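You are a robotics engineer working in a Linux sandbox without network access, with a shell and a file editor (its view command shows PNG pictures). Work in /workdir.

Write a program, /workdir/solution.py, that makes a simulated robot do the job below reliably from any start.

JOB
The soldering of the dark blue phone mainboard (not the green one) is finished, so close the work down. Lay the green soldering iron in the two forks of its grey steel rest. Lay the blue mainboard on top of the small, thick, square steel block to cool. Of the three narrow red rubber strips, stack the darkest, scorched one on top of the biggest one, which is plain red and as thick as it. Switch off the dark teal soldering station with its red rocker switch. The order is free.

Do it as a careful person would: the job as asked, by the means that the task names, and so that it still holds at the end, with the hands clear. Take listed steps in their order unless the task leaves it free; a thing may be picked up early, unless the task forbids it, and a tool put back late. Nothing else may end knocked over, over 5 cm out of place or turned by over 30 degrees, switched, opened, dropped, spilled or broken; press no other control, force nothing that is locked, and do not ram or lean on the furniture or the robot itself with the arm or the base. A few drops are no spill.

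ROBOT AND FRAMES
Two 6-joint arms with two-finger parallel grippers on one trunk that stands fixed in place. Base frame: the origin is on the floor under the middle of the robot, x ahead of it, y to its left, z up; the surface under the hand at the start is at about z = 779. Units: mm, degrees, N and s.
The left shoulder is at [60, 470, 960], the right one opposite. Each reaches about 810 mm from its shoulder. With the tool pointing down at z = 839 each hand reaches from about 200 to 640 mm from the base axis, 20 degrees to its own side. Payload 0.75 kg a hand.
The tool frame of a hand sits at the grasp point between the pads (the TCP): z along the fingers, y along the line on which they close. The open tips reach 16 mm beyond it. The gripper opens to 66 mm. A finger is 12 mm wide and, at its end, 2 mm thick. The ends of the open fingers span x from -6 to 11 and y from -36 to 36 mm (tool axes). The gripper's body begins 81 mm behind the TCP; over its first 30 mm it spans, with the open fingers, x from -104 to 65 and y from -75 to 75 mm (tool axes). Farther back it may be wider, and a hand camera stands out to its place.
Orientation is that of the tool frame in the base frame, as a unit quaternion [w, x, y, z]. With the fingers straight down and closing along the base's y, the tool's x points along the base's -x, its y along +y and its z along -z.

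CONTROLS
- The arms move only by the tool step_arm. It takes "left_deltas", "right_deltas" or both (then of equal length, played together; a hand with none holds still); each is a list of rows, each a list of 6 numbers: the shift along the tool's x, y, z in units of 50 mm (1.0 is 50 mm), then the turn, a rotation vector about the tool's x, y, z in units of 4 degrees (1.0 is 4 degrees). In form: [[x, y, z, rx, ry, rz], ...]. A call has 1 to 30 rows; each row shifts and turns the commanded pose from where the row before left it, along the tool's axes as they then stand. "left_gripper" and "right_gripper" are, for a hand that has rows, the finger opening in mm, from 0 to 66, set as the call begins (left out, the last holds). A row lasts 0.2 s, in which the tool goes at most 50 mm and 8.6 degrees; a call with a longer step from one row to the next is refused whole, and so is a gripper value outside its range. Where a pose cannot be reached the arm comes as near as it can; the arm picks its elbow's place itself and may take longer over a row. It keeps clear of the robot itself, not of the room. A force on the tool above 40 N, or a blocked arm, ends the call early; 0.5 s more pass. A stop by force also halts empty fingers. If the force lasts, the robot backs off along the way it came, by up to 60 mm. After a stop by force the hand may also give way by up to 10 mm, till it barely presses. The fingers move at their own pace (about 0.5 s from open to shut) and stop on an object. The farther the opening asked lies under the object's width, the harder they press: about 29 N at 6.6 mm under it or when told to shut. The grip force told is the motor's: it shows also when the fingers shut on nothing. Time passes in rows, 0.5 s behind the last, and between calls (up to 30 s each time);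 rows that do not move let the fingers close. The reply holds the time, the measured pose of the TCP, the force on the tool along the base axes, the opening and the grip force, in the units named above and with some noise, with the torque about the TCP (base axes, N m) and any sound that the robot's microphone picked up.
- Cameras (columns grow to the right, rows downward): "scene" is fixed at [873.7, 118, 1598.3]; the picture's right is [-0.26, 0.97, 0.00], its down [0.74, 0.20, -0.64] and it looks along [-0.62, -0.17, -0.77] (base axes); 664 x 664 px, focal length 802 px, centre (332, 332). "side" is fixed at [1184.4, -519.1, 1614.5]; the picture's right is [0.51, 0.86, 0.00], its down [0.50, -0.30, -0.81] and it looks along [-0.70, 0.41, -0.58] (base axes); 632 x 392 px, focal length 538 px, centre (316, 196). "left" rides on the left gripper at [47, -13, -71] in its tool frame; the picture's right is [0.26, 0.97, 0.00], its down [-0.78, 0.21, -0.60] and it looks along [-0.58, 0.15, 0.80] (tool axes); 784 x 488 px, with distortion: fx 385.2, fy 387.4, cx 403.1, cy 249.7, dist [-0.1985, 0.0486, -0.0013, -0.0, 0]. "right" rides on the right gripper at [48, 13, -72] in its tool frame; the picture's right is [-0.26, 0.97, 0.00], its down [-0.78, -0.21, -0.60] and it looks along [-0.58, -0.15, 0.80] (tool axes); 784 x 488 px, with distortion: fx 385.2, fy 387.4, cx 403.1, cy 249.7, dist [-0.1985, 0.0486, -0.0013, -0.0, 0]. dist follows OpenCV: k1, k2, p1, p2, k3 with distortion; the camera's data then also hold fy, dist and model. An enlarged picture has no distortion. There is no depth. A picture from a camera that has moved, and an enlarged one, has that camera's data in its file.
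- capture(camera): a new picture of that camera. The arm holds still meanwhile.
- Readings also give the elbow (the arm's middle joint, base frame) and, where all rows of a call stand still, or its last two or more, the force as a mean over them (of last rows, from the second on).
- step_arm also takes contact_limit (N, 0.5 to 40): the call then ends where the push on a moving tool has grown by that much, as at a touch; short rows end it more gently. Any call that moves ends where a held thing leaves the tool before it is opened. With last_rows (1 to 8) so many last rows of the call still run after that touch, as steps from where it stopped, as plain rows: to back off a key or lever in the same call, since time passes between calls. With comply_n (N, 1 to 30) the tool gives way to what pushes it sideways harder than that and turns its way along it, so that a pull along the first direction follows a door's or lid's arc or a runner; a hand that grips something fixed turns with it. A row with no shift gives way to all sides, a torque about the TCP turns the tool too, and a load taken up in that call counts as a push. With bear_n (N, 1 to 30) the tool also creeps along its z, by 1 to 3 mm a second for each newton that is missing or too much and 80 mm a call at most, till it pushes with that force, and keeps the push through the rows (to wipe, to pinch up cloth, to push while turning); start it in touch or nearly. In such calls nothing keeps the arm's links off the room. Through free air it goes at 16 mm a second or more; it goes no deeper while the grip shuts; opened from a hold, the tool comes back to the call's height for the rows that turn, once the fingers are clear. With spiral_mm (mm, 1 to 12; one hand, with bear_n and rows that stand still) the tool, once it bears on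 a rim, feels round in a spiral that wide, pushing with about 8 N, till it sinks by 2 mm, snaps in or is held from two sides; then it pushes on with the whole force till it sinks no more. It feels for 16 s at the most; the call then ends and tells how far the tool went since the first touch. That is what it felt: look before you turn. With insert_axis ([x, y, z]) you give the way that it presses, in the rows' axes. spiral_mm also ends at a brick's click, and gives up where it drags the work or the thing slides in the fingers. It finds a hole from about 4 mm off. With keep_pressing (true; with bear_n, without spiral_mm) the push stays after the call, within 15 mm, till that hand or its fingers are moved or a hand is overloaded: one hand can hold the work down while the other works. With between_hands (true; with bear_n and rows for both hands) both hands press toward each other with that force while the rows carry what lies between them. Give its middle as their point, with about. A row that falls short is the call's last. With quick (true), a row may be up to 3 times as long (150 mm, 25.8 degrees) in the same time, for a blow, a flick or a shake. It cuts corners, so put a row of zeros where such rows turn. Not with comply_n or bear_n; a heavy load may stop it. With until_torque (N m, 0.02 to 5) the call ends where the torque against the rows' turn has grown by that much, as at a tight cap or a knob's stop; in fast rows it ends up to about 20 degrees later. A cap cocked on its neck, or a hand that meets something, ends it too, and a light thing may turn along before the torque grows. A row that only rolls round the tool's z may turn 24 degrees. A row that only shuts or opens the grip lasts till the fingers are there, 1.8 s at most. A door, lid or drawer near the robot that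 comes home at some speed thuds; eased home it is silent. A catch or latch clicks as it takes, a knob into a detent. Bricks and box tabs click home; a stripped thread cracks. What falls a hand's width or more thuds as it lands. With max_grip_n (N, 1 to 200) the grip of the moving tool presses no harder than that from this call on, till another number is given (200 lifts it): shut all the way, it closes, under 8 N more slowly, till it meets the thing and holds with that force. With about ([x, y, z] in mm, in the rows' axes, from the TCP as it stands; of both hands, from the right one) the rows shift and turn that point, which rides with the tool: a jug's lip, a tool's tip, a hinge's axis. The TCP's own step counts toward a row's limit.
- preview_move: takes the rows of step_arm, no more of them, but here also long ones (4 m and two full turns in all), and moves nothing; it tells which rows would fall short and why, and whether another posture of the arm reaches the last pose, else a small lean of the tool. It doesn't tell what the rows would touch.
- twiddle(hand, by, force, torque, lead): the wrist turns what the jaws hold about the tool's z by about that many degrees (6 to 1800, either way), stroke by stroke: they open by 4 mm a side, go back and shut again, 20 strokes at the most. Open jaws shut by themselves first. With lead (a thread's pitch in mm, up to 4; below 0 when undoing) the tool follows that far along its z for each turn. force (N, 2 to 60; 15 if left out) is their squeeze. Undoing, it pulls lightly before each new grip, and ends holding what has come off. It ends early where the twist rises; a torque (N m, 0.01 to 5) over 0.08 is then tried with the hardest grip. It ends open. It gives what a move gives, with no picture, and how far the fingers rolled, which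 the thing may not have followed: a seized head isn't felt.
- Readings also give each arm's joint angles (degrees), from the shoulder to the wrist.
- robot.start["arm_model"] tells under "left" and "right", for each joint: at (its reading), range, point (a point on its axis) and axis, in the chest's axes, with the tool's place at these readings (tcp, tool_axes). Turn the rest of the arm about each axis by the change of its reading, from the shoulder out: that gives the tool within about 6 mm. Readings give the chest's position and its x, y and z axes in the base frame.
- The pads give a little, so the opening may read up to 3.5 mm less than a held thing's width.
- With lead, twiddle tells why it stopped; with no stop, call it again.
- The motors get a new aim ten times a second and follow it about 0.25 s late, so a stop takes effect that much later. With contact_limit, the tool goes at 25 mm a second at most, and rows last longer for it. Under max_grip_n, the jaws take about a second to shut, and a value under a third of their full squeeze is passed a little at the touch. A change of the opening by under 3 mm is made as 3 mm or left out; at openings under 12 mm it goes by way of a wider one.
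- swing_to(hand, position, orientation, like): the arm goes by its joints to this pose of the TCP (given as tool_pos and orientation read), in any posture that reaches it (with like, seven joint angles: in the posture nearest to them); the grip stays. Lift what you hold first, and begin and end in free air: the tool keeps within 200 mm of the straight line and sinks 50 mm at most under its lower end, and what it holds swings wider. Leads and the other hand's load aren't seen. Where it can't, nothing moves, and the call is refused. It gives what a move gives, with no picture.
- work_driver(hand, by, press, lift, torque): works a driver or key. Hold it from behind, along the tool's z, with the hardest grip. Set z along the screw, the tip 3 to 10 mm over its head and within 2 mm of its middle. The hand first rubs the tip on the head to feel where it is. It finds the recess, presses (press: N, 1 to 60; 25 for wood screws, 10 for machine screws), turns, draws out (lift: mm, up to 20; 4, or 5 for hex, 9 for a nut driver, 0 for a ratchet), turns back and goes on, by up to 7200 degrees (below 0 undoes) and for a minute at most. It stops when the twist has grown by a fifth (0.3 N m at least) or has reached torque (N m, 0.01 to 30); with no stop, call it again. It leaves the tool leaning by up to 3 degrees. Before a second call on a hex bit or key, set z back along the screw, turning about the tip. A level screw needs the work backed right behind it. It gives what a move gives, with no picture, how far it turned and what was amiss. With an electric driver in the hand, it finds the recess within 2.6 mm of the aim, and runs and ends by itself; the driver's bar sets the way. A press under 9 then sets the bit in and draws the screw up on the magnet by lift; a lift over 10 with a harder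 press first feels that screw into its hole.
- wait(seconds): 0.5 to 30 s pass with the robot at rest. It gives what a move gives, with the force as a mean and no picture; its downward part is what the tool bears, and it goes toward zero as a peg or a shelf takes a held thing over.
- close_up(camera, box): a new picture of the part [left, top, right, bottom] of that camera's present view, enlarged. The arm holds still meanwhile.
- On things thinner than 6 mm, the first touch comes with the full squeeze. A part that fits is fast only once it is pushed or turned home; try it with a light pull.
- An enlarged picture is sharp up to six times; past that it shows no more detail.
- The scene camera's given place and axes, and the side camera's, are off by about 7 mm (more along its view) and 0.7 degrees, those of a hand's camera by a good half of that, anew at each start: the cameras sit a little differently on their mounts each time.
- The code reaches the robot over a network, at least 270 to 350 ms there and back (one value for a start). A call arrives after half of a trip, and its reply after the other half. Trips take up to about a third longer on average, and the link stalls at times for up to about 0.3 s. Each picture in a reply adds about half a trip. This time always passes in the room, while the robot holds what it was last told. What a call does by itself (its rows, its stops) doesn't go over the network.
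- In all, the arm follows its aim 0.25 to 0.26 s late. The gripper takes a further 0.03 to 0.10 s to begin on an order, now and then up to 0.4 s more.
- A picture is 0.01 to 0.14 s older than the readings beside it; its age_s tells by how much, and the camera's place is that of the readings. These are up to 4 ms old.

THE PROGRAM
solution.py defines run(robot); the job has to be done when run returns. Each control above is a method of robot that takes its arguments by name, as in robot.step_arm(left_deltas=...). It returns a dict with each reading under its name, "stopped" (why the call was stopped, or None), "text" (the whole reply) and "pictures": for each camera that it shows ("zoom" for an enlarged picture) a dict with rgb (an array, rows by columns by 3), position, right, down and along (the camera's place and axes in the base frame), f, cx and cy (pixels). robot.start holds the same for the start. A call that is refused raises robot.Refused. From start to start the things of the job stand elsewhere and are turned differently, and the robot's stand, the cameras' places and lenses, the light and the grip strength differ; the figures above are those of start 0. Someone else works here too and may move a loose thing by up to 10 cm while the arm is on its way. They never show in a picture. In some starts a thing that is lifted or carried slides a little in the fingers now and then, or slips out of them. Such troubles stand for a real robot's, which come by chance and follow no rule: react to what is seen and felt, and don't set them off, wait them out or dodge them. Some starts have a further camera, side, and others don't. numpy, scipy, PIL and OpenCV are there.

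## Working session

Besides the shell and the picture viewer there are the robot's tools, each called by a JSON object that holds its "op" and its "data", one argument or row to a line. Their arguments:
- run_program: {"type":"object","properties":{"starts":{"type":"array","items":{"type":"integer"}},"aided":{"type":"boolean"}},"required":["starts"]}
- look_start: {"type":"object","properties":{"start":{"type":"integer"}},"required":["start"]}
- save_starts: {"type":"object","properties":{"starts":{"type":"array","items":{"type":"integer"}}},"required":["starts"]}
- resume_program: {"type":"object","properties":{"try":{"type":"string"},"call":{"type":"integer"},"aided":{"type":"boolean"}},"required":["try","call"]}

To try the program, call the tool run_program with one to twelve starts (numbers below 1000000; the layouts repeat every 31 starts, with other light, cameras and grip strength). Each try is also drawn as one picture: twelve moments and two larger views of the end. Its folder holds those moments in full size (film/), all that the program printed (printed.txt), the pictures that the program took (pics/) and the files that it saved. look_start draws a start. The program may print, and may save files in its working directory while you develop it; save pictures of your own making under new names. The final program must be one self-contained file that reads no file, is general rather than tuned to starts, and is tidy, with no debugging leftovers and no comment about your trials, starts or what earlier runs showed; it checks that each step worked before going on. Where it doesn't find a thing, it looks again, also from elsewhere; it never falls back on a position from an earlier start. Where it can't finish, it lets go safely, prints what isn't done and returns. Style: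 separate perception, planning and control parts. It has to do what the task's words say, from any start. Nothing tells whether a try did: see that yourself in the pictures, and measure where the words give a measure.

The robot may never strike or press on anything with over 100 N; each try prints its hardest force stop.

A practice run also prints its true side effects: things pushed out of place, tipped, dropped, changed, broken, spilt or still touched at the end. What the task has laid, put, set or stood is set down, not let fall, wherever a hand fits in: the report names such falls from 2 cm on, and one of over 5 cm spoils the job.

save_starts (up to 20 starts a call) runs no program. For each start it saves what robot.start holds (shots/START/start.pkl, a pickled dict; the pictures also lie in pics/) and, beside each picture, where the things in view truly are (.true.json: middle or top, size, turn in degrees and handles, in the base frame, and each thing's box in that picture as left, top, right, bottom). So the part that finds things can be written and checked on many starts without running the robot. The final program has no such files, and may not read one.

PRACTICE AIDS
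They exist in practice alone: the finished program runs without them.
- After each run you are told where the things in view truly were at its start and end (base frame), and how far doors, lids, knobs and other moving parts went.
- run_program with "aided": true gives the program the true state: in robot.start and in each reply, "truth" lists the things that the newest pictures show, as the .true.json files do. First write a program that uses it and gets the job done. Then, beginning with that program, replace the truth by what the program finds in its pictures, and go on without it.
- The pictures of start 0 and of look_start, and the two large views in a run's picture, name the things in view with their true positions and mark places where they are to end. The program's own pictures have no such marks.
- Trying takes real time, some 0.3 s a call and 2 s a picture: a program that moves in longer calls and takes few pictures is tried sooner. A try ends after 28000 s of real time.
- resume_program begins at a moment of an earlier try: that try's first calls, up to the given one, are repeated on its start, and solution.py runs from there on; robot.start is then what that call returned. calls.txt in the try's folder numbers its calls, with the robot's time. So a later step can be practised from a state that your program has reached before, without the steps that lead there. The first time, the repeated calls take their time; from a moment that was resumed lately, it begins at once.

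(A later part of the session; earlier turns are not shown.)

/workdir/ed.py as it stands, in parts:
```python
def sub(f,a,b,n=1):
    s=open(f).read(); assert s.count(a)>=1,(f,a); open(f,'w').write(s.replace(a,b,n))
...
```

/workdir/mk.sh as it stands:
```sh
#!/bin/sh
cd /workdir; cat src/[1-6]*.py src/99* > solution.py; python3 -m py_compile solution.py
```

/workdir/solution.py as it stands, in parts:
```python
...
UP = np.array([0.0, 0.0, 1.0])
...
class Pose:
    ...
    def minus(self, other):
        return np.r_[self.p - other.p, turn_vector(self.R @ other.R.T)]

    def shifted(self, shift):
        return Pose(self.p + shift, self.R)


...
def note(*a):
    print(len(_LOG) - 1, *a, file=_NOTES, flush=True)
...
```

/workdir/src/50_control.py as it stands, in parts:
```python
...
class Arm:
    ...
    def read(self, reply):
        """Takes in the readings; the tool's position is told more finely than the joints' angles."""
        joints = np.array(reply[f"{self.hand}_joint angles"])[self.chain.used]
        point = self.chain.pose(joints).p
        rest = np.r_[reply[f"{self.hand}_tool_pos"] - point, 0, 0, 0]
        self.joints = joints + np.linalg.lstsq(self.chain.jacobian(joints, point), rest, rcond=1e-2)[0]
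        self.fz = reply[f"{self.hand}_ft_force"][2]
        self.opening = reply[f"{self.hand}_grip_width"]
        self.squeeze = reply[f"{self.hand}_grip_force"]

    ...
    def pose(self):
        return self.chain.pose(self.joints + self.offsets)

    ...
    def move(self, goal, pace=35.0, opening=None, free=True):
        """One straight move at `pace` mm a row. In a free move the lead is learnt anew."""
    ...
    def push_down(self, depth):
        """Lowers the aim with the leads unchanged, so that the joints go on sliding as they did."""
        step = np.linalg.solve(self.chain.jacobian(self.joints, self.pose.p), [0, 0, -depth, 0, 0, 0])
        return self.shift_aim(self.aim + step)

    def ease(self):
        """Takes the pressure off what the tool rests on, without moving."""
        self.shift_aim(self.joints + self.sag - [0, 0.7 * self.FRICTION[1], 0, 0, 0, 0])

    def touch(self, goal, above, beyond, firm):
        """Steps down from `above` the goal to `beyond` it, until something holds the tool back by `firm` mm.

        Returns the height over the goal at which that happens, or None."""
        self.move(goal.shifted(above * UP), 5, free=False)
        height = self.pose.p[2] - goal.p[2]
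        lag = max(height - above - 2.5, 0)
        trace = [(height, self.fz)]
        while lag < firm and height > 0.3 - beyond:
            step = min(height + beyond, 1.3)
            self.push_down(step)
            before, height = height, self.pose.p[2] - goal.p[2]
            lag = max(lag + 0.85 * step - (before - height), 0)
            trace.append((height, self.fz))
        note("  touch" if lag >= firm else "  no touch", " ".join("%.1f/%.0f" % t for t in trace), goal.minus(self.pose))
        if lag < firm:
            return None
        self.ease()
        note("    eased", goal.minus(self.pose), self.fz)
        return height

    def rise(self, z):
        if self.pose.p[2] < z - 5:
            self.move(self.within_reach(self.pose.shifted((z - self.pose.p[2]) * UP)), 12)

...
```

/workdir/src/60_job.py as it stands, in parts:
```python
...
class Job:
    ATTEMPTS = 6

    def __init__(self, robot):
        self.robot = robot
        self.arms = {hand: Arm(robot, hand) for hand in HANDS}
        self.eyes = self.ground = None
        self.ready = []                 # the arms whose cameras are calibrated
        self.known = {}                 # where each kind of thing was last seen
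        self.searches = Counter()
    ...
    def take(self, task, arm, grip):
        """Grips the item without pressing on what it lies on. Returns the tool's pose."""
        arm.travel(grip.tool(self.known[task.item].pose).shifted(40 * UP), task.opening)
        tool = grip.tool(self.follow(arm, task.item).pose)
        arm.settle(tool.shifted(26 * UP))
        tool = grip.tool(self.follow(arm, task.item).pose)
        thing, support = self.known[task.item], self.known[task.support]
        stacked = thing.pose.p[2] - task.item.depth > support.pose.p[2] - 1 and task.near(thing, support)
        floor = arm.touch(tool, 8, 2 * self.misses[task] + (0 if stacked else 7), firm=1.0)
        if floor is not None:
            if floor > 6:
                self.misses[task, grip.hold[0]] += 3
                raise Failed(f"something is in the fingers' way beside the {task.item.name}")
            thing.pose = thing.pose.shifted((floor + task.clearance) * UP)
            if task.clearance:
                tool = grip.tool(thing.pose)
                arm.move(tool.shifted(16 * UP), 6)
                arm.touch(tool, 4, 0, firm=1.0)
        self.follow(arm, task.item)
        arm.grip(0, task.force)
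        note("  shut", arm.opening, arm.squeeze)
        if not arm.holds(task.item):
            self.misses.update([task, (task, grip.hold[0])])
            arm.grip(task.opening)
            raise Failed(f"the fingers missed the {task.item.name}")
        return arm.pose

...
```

```bash
cd /workdir && cat src/10_geometry.py src/35_eyes.py src/40_planning.py
```

```text
"""Closes down a soldering bench: iron into its rest, strip onto strip, board onto block, station off.

Units are mm and degrees, in the robot's base frame. The parts, in order:
geometry, perception (where the hands are, where the things are), planning, control, the job.
"""
from collections import Counter
from contextlib import suppress
from dataclasses import astuple, dataclass, replace
from itertools import product

import cv2
import numpy as np
from scipy.ndimage import gaussian_filter1d, map_coordinates, maximum_filter1d, minimum_filter1d
from scipy.optimize import least_squares
from scipy.spatial.transform import Rotation

HANDS = ("left", "right")
BENCH_Z = 780.0
MAT_Z = BENCH_Z + 3.0
PAD_Z = MAT_Z + 5.0
WORK_AREA = (200, 700, -350, 350)       # the part of the bench within reach: x from, to, y from, to
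TIP = 16.0                              # the fingertips reach this far beyond the TCP
OPEN = 66.0
UP = np.array([0.0, 0.0, 1.0])


class Failed(Exception):
    """A step did not work out."""


# ======================================================================================
# Geometry
# ======================================================================================

def turn(vector):
    """Rotation matrix of a rotation vector in degrees."""
    return cv2.Rodrigues(np.radians(np.asarray(vector, float)))[0]


def turn_vector(matrix):
    return Rotation.from_matrix(matrix).as_rotvec(degrees=True)


def wrap(angle, period=360.0):
    return (angle + period / 2) % period - period / 2


def direction(yaw):
    return np.array([np.cos(np.radians(yaw)), np.sin(np.radians(yaw)), 0.0])


def bearing(vector):
    return float(np.degrees(np.arctan2(vector[1], vector[0])))


def unit(vectors):
    return vectors / np.linalg.norm(vectors, axis=-1, keepdims=True)


@dataclass
class Pose:
    p: np.ndarray
    R: np.ndarray

    def __matmul__(self, other):
        return Pose(self.p + self.R @ other.p, self.R @ other.R)

    def inverse(self):
        return Pose(-self.R.T @ self.p, self.R.T)

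    def outer(self, points):
        return np.asarray(points) @ self.R.T + self.p

    def inner(self, points):
        return (np.asarray(points) - self.p) @ self.R

    def nudged(self, step):
        """Shifted by step[:3] and turned about its own origin by step[3:], in outer axes."""
        return Pose(self.p + step[:3], turn(step[3:]) @ self.R)

    def minus(self, other):
        return np.r_[self.p - other.p, turn_vector(self.R @ other.R.T)]

    def shifted(self, shift):
        return Pose(self.p + shift, self.R)


def tool_pose(position, heading, lean=0.0):
    """Fingers down, the hand's camera facing `heading`; `lean` swings the fingers that way."""
    return Pose(np.array(position, float),
                turn(heading * UP) @ turn([0, -lean, 0]) @ np.diag([-1.0, 1.0, -1.0]))


def nearest_rotation(columns):
    u, _, vt = np.linalg.svd(np.array(columns, float).T)
    return u @ vt


@dataclass
class View:
    """A picture with its camera. `hidden` marks the pixels that show the robot itself."""
    rgb: np.ndarray
    pose: Pose
    focal: np.ndarray
    centre: np.ndarray
    distortion: np.ndarray
    hidden: np.ndarray = None

    @classmethod
    def of(cls, picture):
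        axes = nearest_rotation([picture["right"], picture["down"], picture["along"]])
        return cls(np.ascontiguousarray(picture["rgb"]), Pose(np.array(picture["position"], float), axes),
                   np.array([picture["f"], picture.get("fy", picture["f"])]),
                   np.array([picture["cx"], picture["cy"]]),
                   np.array(picture.get("dist", np.zeros(5)), float))

    def at(self, pose):
        return replace(self, pose=pose)

    def balanced(self, gains):
        return replace(self, rgb=np.uint8(np.clip(self.rgb * gains, 0, 255)))

    def free(self):
        """1 where a pixel shows the room, 0 on the robot and along the border."""
        free = np.ones(self.rgb.shape[:2], np.uint8) if self.hidden is None else np.uint8(~self.hidden)
        free[[0, -1]] = free[:, [0, -1]] = 0
        return free

    def pixels(self, slopes):
        x, y = slopes[..., 0], slopes[..., 1]
        k1, k2, p1, p2, k3 = self.distortion
        r2 = x * x + y * y
        gain = 1 + r2 * (k1 + r2 * (k2 + r2 * k3))
        bent = np.stack([x * gain + 2 * p1 * x * y + p2 * (r2 + 2 * x * x),
                         y * gain + 2 * p2 * x * y + p1 * (r2 + 2 * y * y)], -1)
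        return bent * self.focal + self.centre

    def project(self, points):
        local = self.pose.inner(points)
        return self.pixels(np.clip(local[..., :2] / np.maximum(local[..., 2:], 1e-3), -3, 3))

    def rays(self, pixels):
        pixels = np.asarray(pixels, float)
        slopes = (pixels - self.centre) / self.focal
        for _ in range(25):
            slopes = slopes + (pixels - self.pixels(slopes)) / self.focal
        return unit(np.concatenate([slopes, np.ones_like(slopes[..., :1])], -1) @ self.pose.R.T)

    def lift(self, points, z):
        """The points at height z that the camera sees in line with the given ones."""
        sight = np.asarray(points, float) - self.pose.p
        return self.pose.p + sight * ((np.asarray(z) - self.pose.p[2]) / sight[..., 2])[..., None]


class Chain:
    """The joints of one arm."""

    def __init__(self, model, chest):
        self.used = [i for i, axis in enumerate(model["axis"]) if np.any(axis)]
        self.home = np.array(model["at"])[self.used]
        self.limits = np.array(model["range"])[self.used]
        self.axes = unit(np.array(model["axis"])[self.used])
        self.pivots = np.array(model["point"])[self.used] + chest
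        self.tool = Pose(np.array(model["tcp"]) + chest, nearest_rotation(model["tool_axes"]))

    def forward(self, joints):
        """The tool's pose, and the joints' pivots and axes."""
        link, pivots, axes = Pose(np.zeros(3), np.eye(3)), [], []
        for axis, pivot, angle in zip(self.axes, self.pivots, joints - self.home):
            pivots.append(link.outer(pivot))
            axes.append(link.R @ axis)
            rotation = turn(axis * angle)
            link = link @ Pose(pivot - rotation @ pivot, rotation)
        return link @ self.tool, np.array(pivots), np.array(axes)

    def pose(self, joints):
        return self.forward(joints)[0]

    def jacobian(self, joints, point):
        _, pivots, axes = self.forward(joints)
        return np.r_[np.radians(np.cross(axes, point - pivots)).T, axes.T]

    def solve(self, goal, joints):
        """The joints nearest the given ones that bring the tool to `goal`, or None."""
        for _ in range(80):
            pose = self.pose(joints)
            error = goal.minus(pose)
            if np.abs(error).max() < 1e-3:
                inside = (joints > self.limits[:, 0] + 2) & (joints < self.limits[:, 1] - 2)
                return joints if inside.all() else None
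            step = np.linalg.lstsq(self.jacobian(joints, pose.p), error, rcond=None)[0]
            joints = joints + step * min(1.0, 15 / np.abs(step).max())
        return None


class Eyes:
    """Takes pictures, and hands them out with true camera poses and balanced colours."""
    TILE = 250.0                        # mm of bench across one close-up

    def __init__(self, robot, arms):
        """The arms must be out of the scene camera's way."""
        self.robot, self.arms = robot, arms
        self.overview = View.of(robot.capture(camera="scene")["pictures"]["scene"])
        self.first = [self.overview] + self.close_ups(WORK_AREA)
        self.gains = {"scene": white_balance([self.overview])}
        self.localiser = Localiser(Landmarks(self.first, WORK_AREA), {hand: arm.chain for hand, arm in arms.items()})
        for hand, arm in arms.items():
            arm.offsets = self.localiser.offsets[hand]

    def close_ups(self, area):
        size = np.array(self.overview.rgb.shape[1::-1])
        x, y = np.meshgrid(np.linspace(*area[:2], 21), np.linspace(*area[2:], 21))
        points = np.c_[x.ravel(), y.ravel(), np.full(x.size, PAD_Z)]
        side = self.TILE * self.overview.focal[0] / np.linalg.norm(points.mean(0) - self.overview.pose.p)
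        pixels = self.overview.project(points)
        pixels = pixels[((pixels > 0) & (pixels < size)).all(1)]
        if not len(pixels):
            return []
        starts = [np.linspace(low, high - side, int(np.ceil((high - low) / side))) if high - low > side
                  else [(low + high - side) / 2] for low, high in zip(pixels.min(0), pixels.max(0))]
        views = []
        for corner in product(*starts):
            corner = np.clip(corner, 0, size - side)
            if ((pixels > corner) & (pixels < corner + side)).all(1).mean() > 0.03:
                box = [int(edge) for edge in np.r_[corner, corner + side]]
                views.append(View.of(self.robot.close_up(camera="scene", box=box)["pictures"]["zoom"]))
        return views

    def corrected(self, views):
        return [view.at(self.localiser.scene_pose()).balanced(self.gains["scene"]) for view in views]

    def scene(self, area=WORK_AREA):
        return self.corrected(self.close_ups(area))

    def snapshot(self, arm):
        return arm.joints, View.of(self.robot.capture(camera=arm.hand)["pictures"][arm.hand])

    def calibrate(self, arm, snapshots):
        """Learns the hand camera's mount and colours and the joints' offsets; False if it cannot."""
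        hand, localiser = arm.hand, self.localiser
        views = [view.at(arm.chain.pose(joints).inverse() @ view.pose) for joints, view in snapshots]
        mount = fit_mount(views, OPEN)
        if mount is None:
            return False
        localiser.mounts[hand] = mount
        views = [replace(view, hidden=finger_mask(view.at(mount), OPEN)) for view in views]
        waiting = [(joints, view) for (joints, _), view in zip(snapshots, views)]
        for _ in range(2):
            waiting = [shot for shot in waiting if not localiser.add(hand, *shot).agreed]
        placed = [shot for shot in localiser.shots if shot.hand == hand and shot.agreed > 40]
        note("calib", hand, [(s.agreed, len(s.marks)) for s in localiser.shots], localiser.offsets[hand], localiser.scene_step)
        if len(placed) < 2:
            return False
        self.gains[hand] = white_balance([shot.view for shot in placed])
        return True

    def hand(self, arm, learn=False):
        """A picture from the hand. With `learn` it first serves to improve the joints' offsets."""
        joints, view = self.snapshot(arm)
        view.hidden = finger_mask(view.at(self.localiser.mounts[arm.hand]), arm.opening)
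        if learn:
            self.localiser.add(arm.hand, joints, view)
        return keep(view.at(self.localiser.camera_pose(arm.hand, joints)).balanced(self.gains[arm.hand]))


# ======================================================================================
# Planning
# ======================================================================================

TIP_MIDDLE = np.array([2.6, 0, TIP])    # in tool axes; the fingertip's edge runs along x
TIP_HEEL = np.array([7.9, 0, TIP])      # the end of that edge which is lowest in a lean
SAFE_Z = 900.0                          # an empty hand clears everything on the bench from here
MOST_HEADING = 110.0                    # beyond this the gripper's motor would point at the trunk


@dataclass(frozen=True)
class Task:
    """Lay `item` on `support`."""
    words: str
    item: Box
    support: Box
    seat: float                         # the height of the seat over the support's origin
    middle: float                       # the place along the item that goes over that origin
    offsets: tuple                      # where along the item it may be gripped
    gap: float                          # between the item and each open finger
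    clearance: float                    # between the fingertips and what the item lies on
    force: float
    carry_z: float                      # the height of the item's underside on the way
    looks: tuple                        # (ahead, aside) of the support: from there the loaded hand sees it
    slack: tuple                        # allowed along, across and in degrees

    @property
    def period(self):
        return 90 if self.support.length == self.support.width else 180

    @property
    def opening(self):
        return min(self.item.width + 2 * self.gap, OPEN)

    def goals(self, support):
        centre = support.pose.p + (self.seat + self.item.depth) * UP
        yaws = support.yaw + np.arange(0, 360, self.period)
        return [Pose(centre - self.middle * direction(yaw), turn(yaw * UP)) for yaw in yaws]

    def near(self, thing, support):
        """Whether the item may hide some of the support, or lie on it."""
        return np.linalg.norm(thing.pose.p - support.pose.p) < (self.item.length + self.support.length) / 2 - 5

    def fulfilled(self, thing, support):
        along, across, height = self.goals(support)[0].R.T @ (thing.pose.outer([self.middle, 0, 0]) - support.pose.p)
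        height -= self.seat + self.item.depth
        errors = np.abs([along, across, wrap(thing.yaw - support.yaw, self.period)])
        note("  placed", np.array([along, across, height, errors[2], thing.tilt]))
        return bool((errors <= self.slack).all() and abs(height) < 9 and thing.tilt < 10)


IRON_TASK = Task("the iron in its rest", IRON, REST, seat=Rest.FORK_BED, middle=8,
                 offsets=(10, 0, 20, -10), gap=10, clearance=1.2, force=200,
                 carry_z=829, looks=((-20, 0), (60, 0)), slack=(14, 10, 10))
STRIP_TASK = Task("the scorched strip on the biggest one", SCORCHED, PLAIN, seat=0, middle=0,
                  offsets=(0, -11, 11, -22, 22, -33, 33), gap=6.5, clearance=1.8, force=14,
                  carry_z=824, looks=((15, -48), (15, 48)), slack=(12, 5, 8))
BOARD_TASK = Task("the mainboard on the block", BOARD, BLOCK, seat=0, middle=0,
                  offsets=(0, -6, 6, -14, 14), gap=8, clearance=0, force=14,
                  carry_z=824, looks=((-70, 0), (15, -60), (15, 60)), slack=(7, 7, 45))
TASKS = IRON_TASK, STRIP_TASK, BOARD_TASK


@dataclass
class Grip:
    hand: str
    hold: np.ndarray                    # the fingertips' middle in the thing's frame
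    facing: int                         # 1 if the hand's camera looks along the thing's x, else -1
    lean: float

    def heading(self, pose):
        return bearing(self.facing * pose.R[:, 0])

    def tool(self, pose):
        """The tool's pose when it holds a thing that has the given pose."""
        tool = tool_pose(pose.outer(self.hold), self.heading(pose), self.lean)
        tips = tool.R @ TIP_MIDDLE
        return tool.shifted(-np.r_[tips[:2], tool.R[2] @ TIP_HEEL])


def clutter(task, thing, others, views):
    """For each offset, how crowded the two spots are where the fingers would come down."""
    kind = thing.kind
    plan = thing.patch(views, kind.length + 20, kind.width + 50, z=-kind.depth)
    points = plan.grid()
    smooth = plan.smooth(tones(plan.rgb), 0.8)
    edges = np.sqrt(sum((np.gradient(smooth, axis=axis) ** 2).sum(2) for axis in (0, 1)))
    crowd = 4 * np.clip(edges / 0.12 - 0.25, 0, 1) * plan.seen
    for other in others:
        x, y, z = np.moveaxis(other.pose.inner(thing.pose.outer(points)), -1, 0)
        margin = 1 - 0.4 * z
        crowd += 12 * ((z < -1) & (np.abs(x) < other.kind.length / 2 + margin) & (np.abs(y) < other.kind.width / 2 + margin))
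    aside = np.abs(points[..., 1]) - kind.width / 2
    spots = (aside > 2.5) & (aside < task.gap + 4)
    return [crowd[spots & (np.abs(points[..., 0] - offset) < 8)].mean() for offset in task.offsets]


def feasible(arm, grip, pose):
    tool = grip.tool(pose)
    return abs(grip.heading(pose)) < MOST_HEADING and arm.reaches(tool) and arm.reaches(tool.shifted(40 * UP))


def plan_goal(task, arm, grip, pose, support):
    """The reachable way to lay the item on its support that turns it least, or None."""
    goals = sorted(task.goals(support), key=lambda goal: abs(grip.heading(goal) - grip.heading(pose)))
    return next((goal for goal in goals if feasible(arm, grip, goal)), None)


def plan_look(task, grip, start, goal):
    """Where the tool stops to show its camera the support, and the cost of going by way of it.

    A stop toward the bench's near edge costs more, since a thing that slips there falls far."""
    tool, heading = grip.tool(goal), grip.heading(goal)
    axes = np.array([direction(heading), direction(heading + 90)])[:, :2]
    height = tool.p[2] + task.carry_z + task.item.depth - goal.p[2]
    options = []
    for look in task.looks:
        stop = goal.outer([task.middle, 0, 0])[:2] + look @ axes
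        way = np.linalg.norm(stop - start.p[:2]) + np.linalg.norm(stop - tool.p[:2])
        risk = max(min(start.p[0], tool.p[0]) - stop[0], 0)
        options.append((Pose(np.r_[stop, height], tool.R), way / 200 + risk / 20))
    return min(options, key=lambda option: option[1])


def plan_approach(task, start, stop, support):
    """The tool's poses up to `stop`. The iron is first lined up with the forks, clear of their prongs."""
    if task.support is not REST:
        return [stop]
    along = support.pose.inner(start.p)[0]
    height = stop.p[2] - support.pose.p[2]
    return [Pose(support.pose.outer([np.clip(along, -115, 115), 0, height]), stop.R), stop]


def plan_grip(task, arms, thing, support, crowding):
    """The cheapest grip with which one of the arms can both take the item and lay it down."""
    options = []
    for lean in (0, 12, 25):
        for arm, (offset, crowd), facing in product(arms, zip(task.offsets, crowding), (1, -1)):
            grip = Grip(arm.hand, np.array([offset, 0, task.clearance - task.item.depth], float), facing, lean)
            goal = feasible(arm, grip, thing.pose) and plan_goal(task, arm, grip, thing.pose, support)
            if goal:
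                reach = sum(np.linalg.norm(pose.p - arm.chain.pivots[0]) for pose in (thing.pose, goal))
                cost = crowd + ((offset - task.offsets[0]) / 33) ** 2 + 0.005 * offset * facing + reach / 400
                options.append((cost + plan_look(task, grip, grip.tool(thing.pose), goal)[1], grip))
        if options:
            return min(options, key=lambda option: option[0])[1]
    raise Failed(f"no hand can bring the {thing.kind.name} to the {support.kind.name}")


def lookout(point, heading):
    """A pose from which the hand's camera shows the whole of a thing between the open fingers."""
    aside = 25 * direction(heading + 90)
    return tool_pose(point + 112 * UP - 40 * direction(heading) + aside * np.sign(aside[0] + 1e-3), heading)


def plan_press(arms, point):
    """The arm, and its tool's pose with the fingertips' heel on the point."""
    for lean, arm in product((18, 25, 32, 40), arms):
        tool = tool_pose(point, bearing(point - arm.chain.pivots[0]), lean)
        tool = tool.shifted(-tool.R @ TIP_HEEL)
        if all(arm.reaches(tool.shifted(15 * unit(point - arm.chain.pivots[0]) + rise * UP)) for rise in (-15, 60)):
            return arm, tool
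    raise Failed("no hand reaches the rocker")


def parking(hand):
    return tool_pose([250, 620 if hand == "left" else -620, 1120], 0)


def survey_poses(hand):
    """Views of the hand's half of the bench, in many postures of the arm."""
    side = 1 if hand == "left" else -1
    return [tool_pose([x, side * y, z], side * heading, lean) for x, y, z, heading, lean in (
        (290, 140, 970, -10, 0), (330, 130, 930, -75, 0), (400, 30, 930, 50, 8), (350, 90, 930, -25, 25),
        (400, 250, 1000, -50, -10), (400, 100, 1010, 0, -10), (280, 230, 1010, 0, -10), (480, 130, 1010, -20, 0))]
```

```bash
cd /workdir && cat src/30_things.py
```

```text
# ======================================================================================
# Perception: where the things are
# ======================================================================================

def tones(rgb):
    """Brightness, redness and blueness on a log scale, so that shade changes only the first."""
    red, green, blue = np.moveaxis(np.log(np.float32(rgb) + 8), -1, 0)
    return np.stack([(red + green + blue) / 3, red - green, blue - green], -1)


def reddish(rgb):
    _, red, blue = np.moveaxis(tones(rgb), -1, 0)
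    return (red > 0.25) & (red < 1.15) & (blue < 0.03) & (blue > -0.6 * red - 0.05)


def white_balance(views):
    """The gains that give the red pad its usual colour in the pictures of one camera."""
    plans = [Plan.of([view], WORK_AREA, PAD_Z, 2.0) for view in views]
    pad = np.concatenate([plan.rgb[reddish(plan.rgb)] for plan in plans])
    return np.array([140, 72, 59]) / np.median(pad, 0) if len(pad) > 500 else np.ones(3)


@dataclass(frozen=True)
class Material:
    """The ranges of the three tones and of the fine grain, in balanced pictures."""
    light: tuple = (0, 9)
    red: tuple = (-9, 9)
    blue: tuple = (-9, 9)
    grain: tuple = (-9, 9)

    def match(self, layers):
        """How well the tones and the grain fit these ranges, from 0 to 1."""
        return np.prod([np.clip(1 + np.minimum(layer - low, high - layer) / slack, 0, 1) for layer, (low, high), slack
                        in zip(layers, astuple(self), (0.25, 0.05, 0.05, 0.025))], 0)

    def share(self, plan):
        """The match of each cell of a plan with 1 mm cells."""
        sharp = tones(plan.rgb)
        grain = np.sqrt(np.abs(cv2.cornerMinEigenVal(sharp[..., 0], 7)))
        return self.match([*cv2.split(plan.smooth(sharp, 1.2)), grain]) * plan.seen


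def pieces(start, end):
    """The middle part of an edge, cut into short pieces."""
    start, end = np.array(start, float), np.array(end, float)
    count = int(np.clip(round(np.linalg.norm(end - start) / 15), 1, 5))
    stops = np.linspace(start + 0.1 * (end - start), end - 0.1 * (end - start), count + 1)
    return list(zip(stops, stops[1:]))


@dataclass(frozen=True)
class Box:
    """A kind of thing. Its frame has x along its length and the origin in the middle of its top."""
    name: str
    length: float
    width: float
    depth: float                        # from the origin down to where it rests
    material: Material
    surround: Material = None
    trust: float = 0.75                 # the weight of an edge at which the material does not end
    least: float = 0.3                  # the lowest score that counts as a sighting
    stand: float = 0.0                  # the height of what it is mounted on

    def corners(self):
        return np.array([[1, 1, 0], [-1, 1, 0], [-1, -1, 0], [1, -1, 0]]) * [self.length / 2, self.width / 2, 0]

    def rim(self):
        return list(zip(self.corners(), np.roll(self.corners(), -1, 0)))

    def edges(self, eye):
        """The edges that show from `eye`; the first four are the outline."""
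        drop = self.depth * UP
        return self.rim() + [(a - drop, b - drop) for a, b in self.rim()
                             if self.depth > 4.5 and unit(eye - a) @ unit(a + b) > 0.2]


class Handle(Box):
    """Round, with the origin on its axis and the thick end toward +x."""

    def edges(self, eye):
        axis = np.array([1.0, 0, 0])
        across = unit(np.cross(eye, axis))
        stretches = ((-30, 5.5), (48, 5.9)), ((-56, 3.6), (-34, 4.8)), ((51, 6.8), (61, 7.2))
        edges = [tuple(x * axis + side * radius * across for x, radius in ends) for ends in stretches for side in (-1, 1)]
        for sign, radius in ((-1, 3.0), (1, 5.0)):
            end = sign * self.length / 2 * axis
            end = end - radius * np.cross(axis, across) * np.clip(3 * sign * unit(eye - end)[0], -1, 1)
            edges.insert(2, (end - 3 * across, end + 3 * across))
        return edges


class Board(Box):
    """Straight along one side, notched along the other."""

    def edges(self, eye):
        lines = [[(-30, -20.5), (30, -20.5)], [(30, -20), (30, 10)], [(-30.4, -20), (-28.4, 13)], [(-8, 20.3), (11, 20.3)],
                 [(17, 17.5), (26, 17.5)], [(-24, 20.5), (-15, 20.5)]]
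        return [([*a, 0], [*b, 0]) for a, b in lines]


class Rest(Box):
    """A plate with two forks on it."""
    FORK_X, FORK_BED, FORK_TOP = 40.0, 20.0, 36.0

    def edges(self, eye):
        edges = self.rim()
        for x in (-self.FORK_X, self.FORK_X):
            for face in (x - 2, x + 2):
                edges.append(([face, -12, self.FORK_BED], [face, 12, self.FORK_BED]))
            near = x + 2 * np.sign(eye[0] - x)
            edges += [([near, s * 16.5, self.FORK_BED], [near, s * 22, self.FORK_TOP - 1]) for s in (-1, 1)]
        return edges


REST = Rest("iron rest", 130, 50, 4, Material((4.05, 5.1), (-0.06, 0.025), (-0.02, 0.08), (0, 0.04)), least=0.25)
BLOCK = Box("steel block", 39.5, 39.5, 20, Material((4.6, 9), (-0.04, 0.06), (-0.07, 0.04), (0, 0.035)), least=0.42)
PLAIN = Box("biggest strip", 104, 28, 7, Material(red=(0.53, 0.63), blue=(-0.145, -0.06)))
SCORCHED = Box("scorched strip", 97.5, 26, 8, Material(red=(0.28, 0.5), blue=(-0.15, -0.06)), least=0.34)
IRON = Handle("soldering iron", 127, 12, 6.3, Material(red=(-9, -0.2), blue=(-9, -0.18)), trust=0.1)
BOARD = Board("blue mainboard", 60, 41, 2, Material((3.65, 5), (-0.22, 0.05), (-0.01, 0.19), (0.055, 9)),
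              surround=Material(grain=(0, 0.05)), trust=0.4, least=0.2)
ROCKER = Box("station's rocker", 20, 13, 4, Material(red=(0.45, 9), blue=(-0.07, 0.2)),
             surround=Material((3.7, 5), (-0.3, -0.07), (-0.04, 0.14)), stand=49)
MAT = Material(red=(-9, -0.4), blue=(0.0, 9))


@dataclass
class Thing:
    kind: Box
    pose: Pose
    score: float = 0.0                  # how well its edges and its colour match, from 0 to 1
    shown: float = 0.0                  # the share of it that is in view

    @property
    def yaw(self):
        return bearing(self.pose.R[:, 0])

    @property
    def tilt(self):
        return float(np.degrees(np.arccos(min(1.0, self.pose.R[2, 2]))))

    def covering(self, view):
        """The view with the pixels that show this thing marked as hidden."""
        kind = self.kind
        xs = np.linspace(-kind.length / 2 - 2, kind.length / 2 + 2, 20)
        points = self.pose.outer(list(product(xs, np.array([-1, 1]) * (kind.width / 2 + 2), (0, -kind.depth))))
        ahead = unit(view.pose.inner(points))[:, 2] > 0.5
        hidden = np.uint8(view.hidden)
        cv2.fillConvexPoly(hidden, cv2.convexHull(np.int32(view.project(points[ahead]))), 1)
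        return replace(view, hidden=hidden > 0)

    def patch(self, views, length, width, x=0.0, z=0.0, cell=1.0):
        """The pictures redrawn in the thing's own axes."""
        local = [view.at(self.pose.inverse() @ view.pose) for view in views]
        return Plan.of(local, [x - length / 2, x + length / 2, -width / 2, width / 2], z, cell)


@dataclass
class Ground:
    """What things may lie on above the bench: heights with their outlines, the highest first."""
    layers: list

    @classmethod
    def of(cls, views):
        plan, layers = Plan.of(views, WORK_AREA, MAT_Z, 1.0), []
        for z, mask in ((PAD_Z, reddish(plan.rgb)), (MAT_Z, MAT.share(plan) > 0.5)):
            solid = cv2.morphologyEx(np.uint8(mask), cv2.MORPH_OPEN, np.ones((5, 5)))
            outlines = cv2.findContours(solid, cv2.RETR_EXTERNAL, cv2.CHAIN_APPROX_SIMPLE)[0]
            if outlines:
                hull = cv2.convexHull(max(outlines, key=lambda outline: cv2.contourArea(cv2.convexHull(outline))))
                layers.append((z, views[0].lift(plan.points(hull[:, 0, ::-1]), z)))
        return cls(layers)

    def under(self, support, seat):
        """This ground with a thing on it that bears others `seat` over its origin."""
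        return Ground([(support.pose.p[2] + seat, support.pose.outer(support.kind.corners()))] + self.layers)

    def place(self, kind, pose, view):
        """The pose moved along the view's line of sight until the thing rests on something."""
        for z, outline in self.layers + [(BENCH_Z, None)]:
            point = view.lift(pose.p, z + kind.stand + kind.depth)
            if outline is None or cv2.pointPolygonTest(np.float32(outline[:, :2]), point[:2].tolist(), False) >= 0:
                return Pose(point, pose.R)


def candidates(kind, plan, count):
    """The poses at which a rectangle of the kind's size has its colour inside and edges all round."""
    share = np.where(plan.seen, kind.material.share(plan), 0.3)
    sure = np.float32(cv2.erode(np.uint8(plan.seen), np.ones((5, 5))))
    layers = [np.float32(layer[::2, ::2]) for layer in
              (cv2.blur(share, (3, 3)), plan.smooth(tones(plan.rgb), 1.3), sure)]
    length, width = round(kind.length / 2), round(kind.width / 2)
    size = np.array(layers[0].shape[::-1])
    span = int(np.hypot(*size))
    found = []
    for yaw in np.arange(0, 90 if length == width else 180, 5.0):
        warp = cv2.getRotationMatrix2D(tuple(size / 2), -yaw, 1.0)
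        warp[:, 2] += (span - size) / 2
        inside, image, seen = (cv2.warpAffine(layer, warp, (span, span)) for layer in layers)
        score = cv2.blur(inside, (width, length)) ** 2
        for axis, window, half in ((1, (1, length), kind.width / 4), (0, (width, 1), kind.length / 4)):
            step = (np.roll(image, 1, axis) - np.roll(image, -1, axis)) * seen[..., None]
            strength = np.linalg.norm(cv2.blur(step, window), axis=2)
            edge = strength / (strength + 0.1) + 0.4 * (1 - cv2.blur(seen, window))
            edge = np.sqrt(np.abs(cv2.dilate(edge, np.ones((3, 3)))))
            score *= np.roll(edge, round(half), axis) * np.roll(edge, -round(half), axis)
        peaks = np.argwhere((score == cv2.dilate(score, np.ones((9, 9)))) & (score > 0.03))
        cells = np.c_[peaks[:, ::-1], np.ones(len(peaks))] @ cv2.invertAffineTransform(warp).T
        found += zip(score[tuple(peaks.T)], plan.points(2 * cells[:, ::-1]), [yaw] * len(peaks))
    chosen = []
    for _, point, yaw in sorted(found, key=lambda peak: -peak[0]):
        if len(chosen) < count and all(np.linalg.norm(point - other.p) > 0.4 * kind.width for other in chosen):
            chosen.append(Pose(point, turn(yaw * UP)))
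    return chosen + [pose.nudged(np.r_[0, 0, 0, 180 * UP]) for pose in chosen if isinstance(kind, (Handle, Board))]


class EdgeScan:
    """The steps in colour that the pictures show across each piece of a thing's edges."""
    STRIDE, SAMPLES = 0.25, 14

    def __init__(self, kind, pose, views, span):
        self.offsets = np.arange(-span, span + 0.1, self.STRIDE)
        scans = [self.scan(kind, pose, view) for view in views]
        self.sides, self.motion, self.crests, self.free = (np.concatenate(part) for part in zip(*scans))

    def scan(self, kind, pose, view):
        eye = view.pose.p
        edges = [pieces(*edge) for edge in kind.edges(pose.inner(eye))]
        sides = np.repeat(np.arange(len(edges)), [len(edge) for edge in edges])
        ends = pose.outer(np.concatenate(edges))
        middles = ends.mean(1)
        across = unit(np.cross(ends[:, 1] - ends[:, 0], middles - eye))
        across *= np.where(across @ (pose.p - eye) > 0, -1, 1)[:, None]
        motion = np.c_[across, np.radians(np.cross(middles - pose.p, across))]
        along = np.linspace(ends[:, 0], ends[:, 1], self.SAMPLES, axis=1)
        pixels = view.project(along[:, None] + self.offsets[:, None, None] * across[:, None, None])
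        u, v = np.float32(pixels).reshape(-1, self.SAMPLES, 2).transpose(2, 0, 1)
        shape = pixels.shape[:3]
        free = cv2.remap(view.free(), u, v, cv2.INTER_NEAREST).reshape(shape).mean(2) > 0.9
        free = minimum_filter1d(free, 7, axis=1)
        samples = tones(cv2.remap(view.rgb, u, v, cv2.INTER_LINEAR)).reshape(shape + (3,))
        profile, grain = samples.mean(2), 0.4 * np.abs(np.diff(samples[..., 0])).mean(2)
        blur = max(0.45, 0.8 * np.linalg.norm(pose.p - eye) / view.focal[0]) / self.STRIDE
        strength = 2.5 * blur * np.linalg.norm(gaussian_filter1d(profile, blur, axis=1, order=1) * [1, 1.5, 1], axis=2)
        crests = (strength == maximum_filter1d(strength, 3, axis=1)) * free * strength ** 2 / (strength ** 2 + 0.01)
        inside = kind.material.match([*np.moveaxis(profile, -1, 0), grain])
        leaving = np.clip(-20 * gaussian_filter1d(inside, 8, axis=1, order=1, mode="nearest") / 0.8, 0, 1)
        crests *= np.where(sides[:, None] < 4, kind.trust + (1 - kind.trust) * leaving, 1)
        seen = free.any(1)
        return sides[seen], motion[seen], crests[seen], free[seen]

    def evidence(self, steps, softness):
        """For each step of the thing's pose and each piece: how well an edge shows, and if it could."""
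        nearness = np.exp(-0.5 * ((self.offsets[:, None] - self.offsets) / softness) ** 2)
        table = (self.crests[:, None] * nearness).max(2)
        index = np.rint((steps @ self.motion.T - self.offsets[0]) / self.STRIDE).astype(int)
        where = np.arange(len(table)), np.clip(index, 0, len(self.offsets) - 1)
        return table[where] * (index == where[1]), self.free[where]


LEVEL, ASKEW, IN_HAND = (2.5, 2.5, 0, 0, 0, 2), (4, 4, 5, 5, 7, 4), (4, 1, 2, 2, 9, 2)      # spreads for refit


def refit(thing, views, spread):
    """Lays the thing's edges on the pictures'. `spread` is how far its pose may be off, in its own axes."""
    random = np.random.default_rng(0)
    kind, pose, spread = thing.kind, thing.pose, np.array(spread, float)
    axes = np.kron(np.eye(2), pose.R)
    for width, stages in ((1.0, (2.0, 1.3, 0.9)), (0.25, (0.9, 0.6))):
        scan = EdgeScan(kind, pose, views, 5 + width * 3 * spread[:3].max())
        steps = (random.normal(size=(10000, 6)) * width * spread) @ axes.T
        for softness in stages:
            evidence, free = scan.evidence(steps, softness)
            stray = ((steps + pose.minus(thing.pose)) @ axes / np.maximum(spread, 1e-6)) ** 2
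            best = steps[np.argsort(0.15 * stray.sum(1) - np.where(free, evidence, 0.35).sum(1))[:60]]
            jitter = random.multivariate_normal(np.zeros(6), np.cov(best.T), 2000)
            steps = np.r_[best, best[random.integers(60, size=2000)] + 0.6 * jitter]
        pose = pose.nudged(best[0])
    evidence, free = (table[0] for table in scan.evidence(best[:1], 1.2))
    lenient = scan.evidence(best[:1], 2.0)[0][0]
    sides = [lenient[free & (scan.sides == side)] for side in range(4)]
    worst = min([side.mean() for side in sides if len(side)], default=0.0)
    thing = Thing(kind, pose)
    colour, thing.shown = colour_match(thing, views)
    thing.score = evidence[free].sum() / max(free.sum(), 1) * (0.4 + 0.6 * worst) * colour
    thing.dbg = (evidence[free].sum() / max(free.sum(), 1), worst, colour)
    return thing


def colour_match(thing, views):
    """How well the thing's top and what is round it have their colours, and how much of the top shows."""
    kind = thing.kind
    plan = thing.patch(views, kind.length + 20, kind.width + 20)
    x, y, _ = np.moveaxis(np.abs(plan.grid()), -1, 0)
    margin = np.minimum(kind.length / 2 - x, kind.width / 2 - y)
    match = 1.0
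    for material, region in ((kind.material, margin > 2), (kind.surround, margin < -5)):
        if material is not None:
            match *= material.share(plan)[region].sum() / max(plan.seen[region].sum(), 1)
    return match, plan.seen[margin > 0].mean()


def sighted(thing, shown, share=1.0):
    """Whether enough of the thing shows, and its score reaches that share of its kind's least."""
    return thing.score > share * thing.kind.least and thing.shown > shown


def find(kind, views, ground, near=None):
    """The best match for a kind of thing, lying level or askew, in pictures from one place; or None."""
    if near is None:
        area, z = WORK_AREA, MAT_Z + kind.stand + kind.depth
    else:
        (x, y, z), span = near.p, kind.length / 2 + 70
        area = [x - span, x + span, y - span, y + span]
    poses = candidates(kind, Plan.of(views, area, z, 1.0), 5) + ([] if near is None else [Pose(near.p, turn(bearing(near.R[:, 0]) * UP))])
    level = [refit(Thing(kind, ground.place(kind, pose, views[0])), views, LEVEL) for pose in poses]
    level.sort(key=lambda thing: -thing.score)
    askew = [refit(thing, views, ASKEW) for thing in level[:2]]
    ranked = [(thing.score * weight, thing) for things, weight in ((level, 1.0), (askew, 0.6))
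              for thing in things if sighted(thing, 0.8, 1 / np.sqrt(weight))]
    return max(ranked, key=lambda entry: entry[0], default=(0, None))[1]


def rocker_marks(rocker, view):
    """Where the camera sees the white O and I on the rocker, at the rocker's height, or None."""
    plan = rocker.patch([view], 60, 60, cell=0.25)
    _, red, _ = cv2.split(tones(plan.rgb))
    body = np.uint8((red > 0.5) & plan.seen)
    count, labels, stats, _ = cv2.connectedComponentsWithStats(body)
    if count < 2:
        return None
    hull = cv2.convexHull(cv2.findNonZero(np.uint8(labels == 1 + stats[1:, cv2.CC_STAT_AREA].argmax())))
    body = cv2.fillConvexPoly(np.zeros_like(body), hull, 1)
    face = cv2.erode(body, np.ones((9, 9))) > 0
    if face.sum() < 1500 or not plan.seen[cv2.dilate(body, np.ones((7, 7))) > 0].all():
        return None
    green = cv2.GaussianBlur(np.float32(plan.rgb[..., 1]), (0, 0), 1.0)
    white = face * (green - cv2.morphologyEx(green, cv2.MORPH_OPEN, np.ones((27, 27))))
    count, labels, stats, centres = cv2.connectedComponentsWithStats(np.uint8(white > 0.4 * white.max()))
    if count < 3:
        return None
    ring, bar = 1 + np.argsort(-stats[1:, cv2.CC_STAT_AREA])[:2]
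    marks = plan.points(centres[[ring, bar], ::-1])
    return rocker.pose.outer(marks) if 4 < np.linalg.norm(marks[0] - marks[1]) < 11 else None


def lamp_lit(rocker, view):
    """Whether a lamp shines beyond the rocker's I end, which is its +x; None if that place is hidden."""
    plan = rocker.patch([view], 36, 44, x=31, z=-rocker.kind.depth, cell=0.5)
    if not plan.seen[18:-18, 18:-18].all():
        return None
    light = np.where(plan.seen, plan.rgb.max(2), 0).astype(np.uint8)
    spots, panel = (cv2.morphologyEx(light, cv2.MORPH_OPEN, cv2.getStructuringElement(cv2.MORPH_ELLIPSE, (n, n)))
                    for n in (9, 25))
    glow = (np.log(spots + 8.0) - np.log(panel + 8.0))[10:-10, 10:-10]
    note("glow", glow.max())
    return bool(glow.max() > 0.4)


def crossing(eyes, points):
    """Where the lines from the cameras through the points meet, and by how much they miss it."""
    across = [np.eye(3) - np.outer(ray, ray) for ray in unit(np.subtract(points, eyes))]
    point = np.linalg.solve(sum(across), sum(a @ eye for a, eye in zip(across, eyes)))
    return point, max(np.linalg.norm(a @ (point - eye)) for a, eye in zip(across, eyes))
```

```bash
cd /workdir && grep -E "touch|eased|TROUBLE|shut|STOP" runs/010_start0/notes.txt
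```

```text
50   touch 8.5/6 7.2/7 4.3/5 3.9/5 2.6/5 1.5/4 0.2/5 -1.3/5 -1.8/8 -1.9/10 [ 0.7 -0.5  1.9  0.1 -0.1  0.1]
51     eased [ 0.9 -0.5  0.1  0.3 -0.2  0.1] -4.4
57   no touch 5.9/2 4.7/3 3.7/5 3.4/4 0.2/5 [-1.1  0.5 -0.2  0.1 -0.1 -0.4]
59   shut 10.6 28.9
60 STOP stopped in row 11 (right hand): the held thing left the tool; the commanded pose is now the measured one []
60 TROUBLE the right arm stopped short: stopped in row 11 (right hand): the held thing left the tool; the commanded pose is now the measured one
88   touch 8.0/5 6.2/6 5.1/6 3.6/6 2.6/6 0.7/5 -1.7/4 -2.0/9 -2.0/9 [ 0.6  0.1  2.  -0.   0.  -0.1]
89     eased [ 0.3 -0.1  1.6 -0.2  0.1 -0.1] -4.5
92   touch 7.1/6 6.6/6 [-0.3 -1.  -6.6 -0.6  0.3 -0.1]
93     eased [ 0.3 -0.7 -6.6 -0.5  0.2 -0.1] -3.6
95   shut 9.4 29.6
96 STOP stopped in row 7 (right hand): the held thing left the tool; the commanded pose is now the measured one []
96 TROUBLE the right arm stopped short: stopped in row 7 (right hand): the held thing left the tool; the commanded pose is now the measured one
118   touch 7.7/5 6.9/7 3.8/6 3.4/6 2.0/6 0.5/5 -0.2/5 -1.6/5 -1.9/10 -2.0/10 [ 0.5 -0.5  2.  -0.   0.1 -0.1]
119     eased [ 0.9 -0.9  1.5 -0.3 -0.1 -0. ] -3.3
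122   touch 7.3/5 6.5/6 [-0.3 -1.1 -6.5 -0.5  0.2 -0.1]
123     eased [-0.4 -0.8 -6.5 -0.3  0.2 -0.1] -5.8
125   shut 9.9 28.6
126 STOP stopped in row 7 (right hand): the held thing left the tool; the commanded pose is now the measured one []
126 TROUBLE the right arm stopped short: stopped in row 7 (right hand): the held thing left the tool; the commanded pose is now the measured one
154   touch 8.3/5 7.4/6 6.0/6 4.9/5 3.4/5 1.8/6 0.3/5 -1.2/6 -2.0/9 -2.1/10 [ 0.5 -1.4  2.1 -0.1  0.2  0.1]
155     eased [ 0.2 -1.6  1.5 -0.2  0.2  0.1] -3.0
157   touch 8.1/6 [-0.9 -1.8 -8.1 -0.8  0.2 -0.1]
158     eased [-0.5 -2.2 -8.2 -0.9  0.1 -0.2] -4.7
160   shut 0.0 22.7
161 TROUBLE the fingers missed the soldering iron
183   touch 9.2/6 8.4/5 5.0/4 3.9/5 3.2/5 1.0/5 0.4/5 -1.6/6 -2.1/7 -2.1/9 [-1.4  1.3  2.1  0.2  0.1  0.1]
184     eased [-1.7  1.1  1.3  0.   0.1  0.1] -2.2
192   no touch 6.5/4 5.0/4 4.7/6 3.5/5 0.6/4 0.3/5 0.1/4 [ 0.7  0.2 -0.1 -0.1 -0.1  0.2]
194   shut 10.4 28.9
212   touch 7.3/4 5.4/5 3.6/5 3.4/5 1.9/5 0.8/5 -0.7/5 -1.1/8 -1.1/8 [-0.2 -1.   1.1 -0.1  0.  -0.1]
213     eased [ 0.2 -0.8  0.8  0.1 -0.1 -0.1] -6.2
252   touch 7.4/6 5.2/4 4.1/4 2.3/4 1.3/4 0.3/5 -1.2/5 -2.0/4 -2.7/6 -2.8/10 [ 0.2  0.3  2.8 -0.2  0.   0.4]
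253     eased [-0.1  0.7  2.6 -0.2  0.2  0.4] -2.4
258   no touch 4.1/6 1.8/5 0.8/6 0.3/5 [-0.7  0.5 -0.3  0.4  0.1 -0.1]
260   shut 24.2 13.2
273   touch 4.7/4 4.1/5 2.6/4 -0.1/3 -0.8/3 -2.1/6 -2.6/8 -2.6/9 [ 1.  -1.3  2.6 -0.  -0.2  0.1]
274     eased [ 0.6 -0.9  2.5  0.1 -0.2 -0. ] -4.5
297   touch 6.1/2 5.9/4 4.8/5 3.3/5 2.5/5 0.8/5 -0.4/6 -0.9/7 -1.0/11 [-0.7 -0.1  1.   0.  -0.   0.2]
298     eased [-0.6 -0.   0.7  0.1 -0.1  0.2] -6.0
300 STOP stopped in row 2 (left hand): the held thing left the tool; the commanded pose is now the measured one []
300 TROUBLE the left arm stopped short: stopped in row 2 (left hand): the held thing left the tool; the commanded pose is now the measured one
318   touch 7.3/6 5.8/6 4.7/6 2.6/3 1.1/4 0.8/5 -0.7/4 -0.9/8 [-0.4 -1.   0.9 -0.3 -0.3 -0.1]
319     eased [-0.4 -0.9  0.6 -0.3 -0.3 -0.1] -4.9
321   shut 38.9 13.9
338   touch 5.4/5 4.0/5 2.7/5 1.5/5 0.2/6 0.0/8 -0.1/11 [ 0.   0.2  0.1 -0.   0.1  0.3]
339     eased [-0.6  0.1 -0.1  0.   0.   0.3] -5.3
```

```bash
cd /workdir && cat ed.py && python3 - <<'E'
from ed import *
f='src/50_control.py'
s=open(f).read()
a=s.index("    def touch(self, goal"); b=s.index("    def rise(self, z):")
new='''    def touch(self, goal, above, beyond, firm):
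        """Steps down from `above` the goal to `beyond` it, until something holds the tool back by `firm` mm.

        It takes one step more if the force has not risen too. Returns the height over the goal, or None."""
        self.move(goal.shifted(above * UP), 5, free=False)
        height = self.pose.p[2] - goal.p[2]
        lag, forces = max(height - above - 4, 0), [self.force[2]]
        trace = [(height, self.force[2])]
        while height > 0.3 - beyond:
            step = min(height + beyond, 1.3)
            self.push_down(step)
            before, height = height, self.pose.p[2] - goal.p[2]
            lag = max(lag + 0.85 * step - (before - height), 0)
            trace.append((height, self.force[2]))
            if lag >= firm + (0 if self.force[2] > np.median(forces) + 2 else 1.1):
                note("  touch", " ".join("%.1f/%.0f" % t for t in trace), goal.minus(self.pose))
                self.ease()
                note("    eased", goal.minus(self.pose), self.force[2])
                return height
            forces.append(self.force[2])
        note("  no touch", " ".join("%.1f/%.0f" % t for t in trace), goal.minus(self.pose))
        return None

'''
open(f,'w').write(s[:a]+new+s[b:])
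sub(f,'self.fz = reply[f"{self.hand}_ft_force"][2]','self.force = reply[f"{self.hand}_ft_force"]')
f='src/60_job.py'
sub(f,"arm.touch(tool, 4, 0, firm=1.0)","arm.touch(tool, 4, 0, firm=2.5)")
sub(f,"arm.fz","arm.force[2]")
sub('src/30_things.py',"glow.max() > 0.4)","glow.max() > 0.47)")
sub(f,"ATTEMPTS = 6","ATTEMPTS = 8")
E
./mk.sh; grep -n "fz" solution.py
```

```text
def sub(f,a,b,n=1):
    s=open(f).read(); assert s.count(a)>=1,(f,a); open(f,'w').write(s.replace(a,b,n))
def cut(f,a,b,new):
    "replace from the start of a up to the start of b"
    s=open(f).read(); i=s.index(a); j=s.index(b,i+1) if b else len(s); open(f,'w').write(s[:i]+new+s[j:])
```

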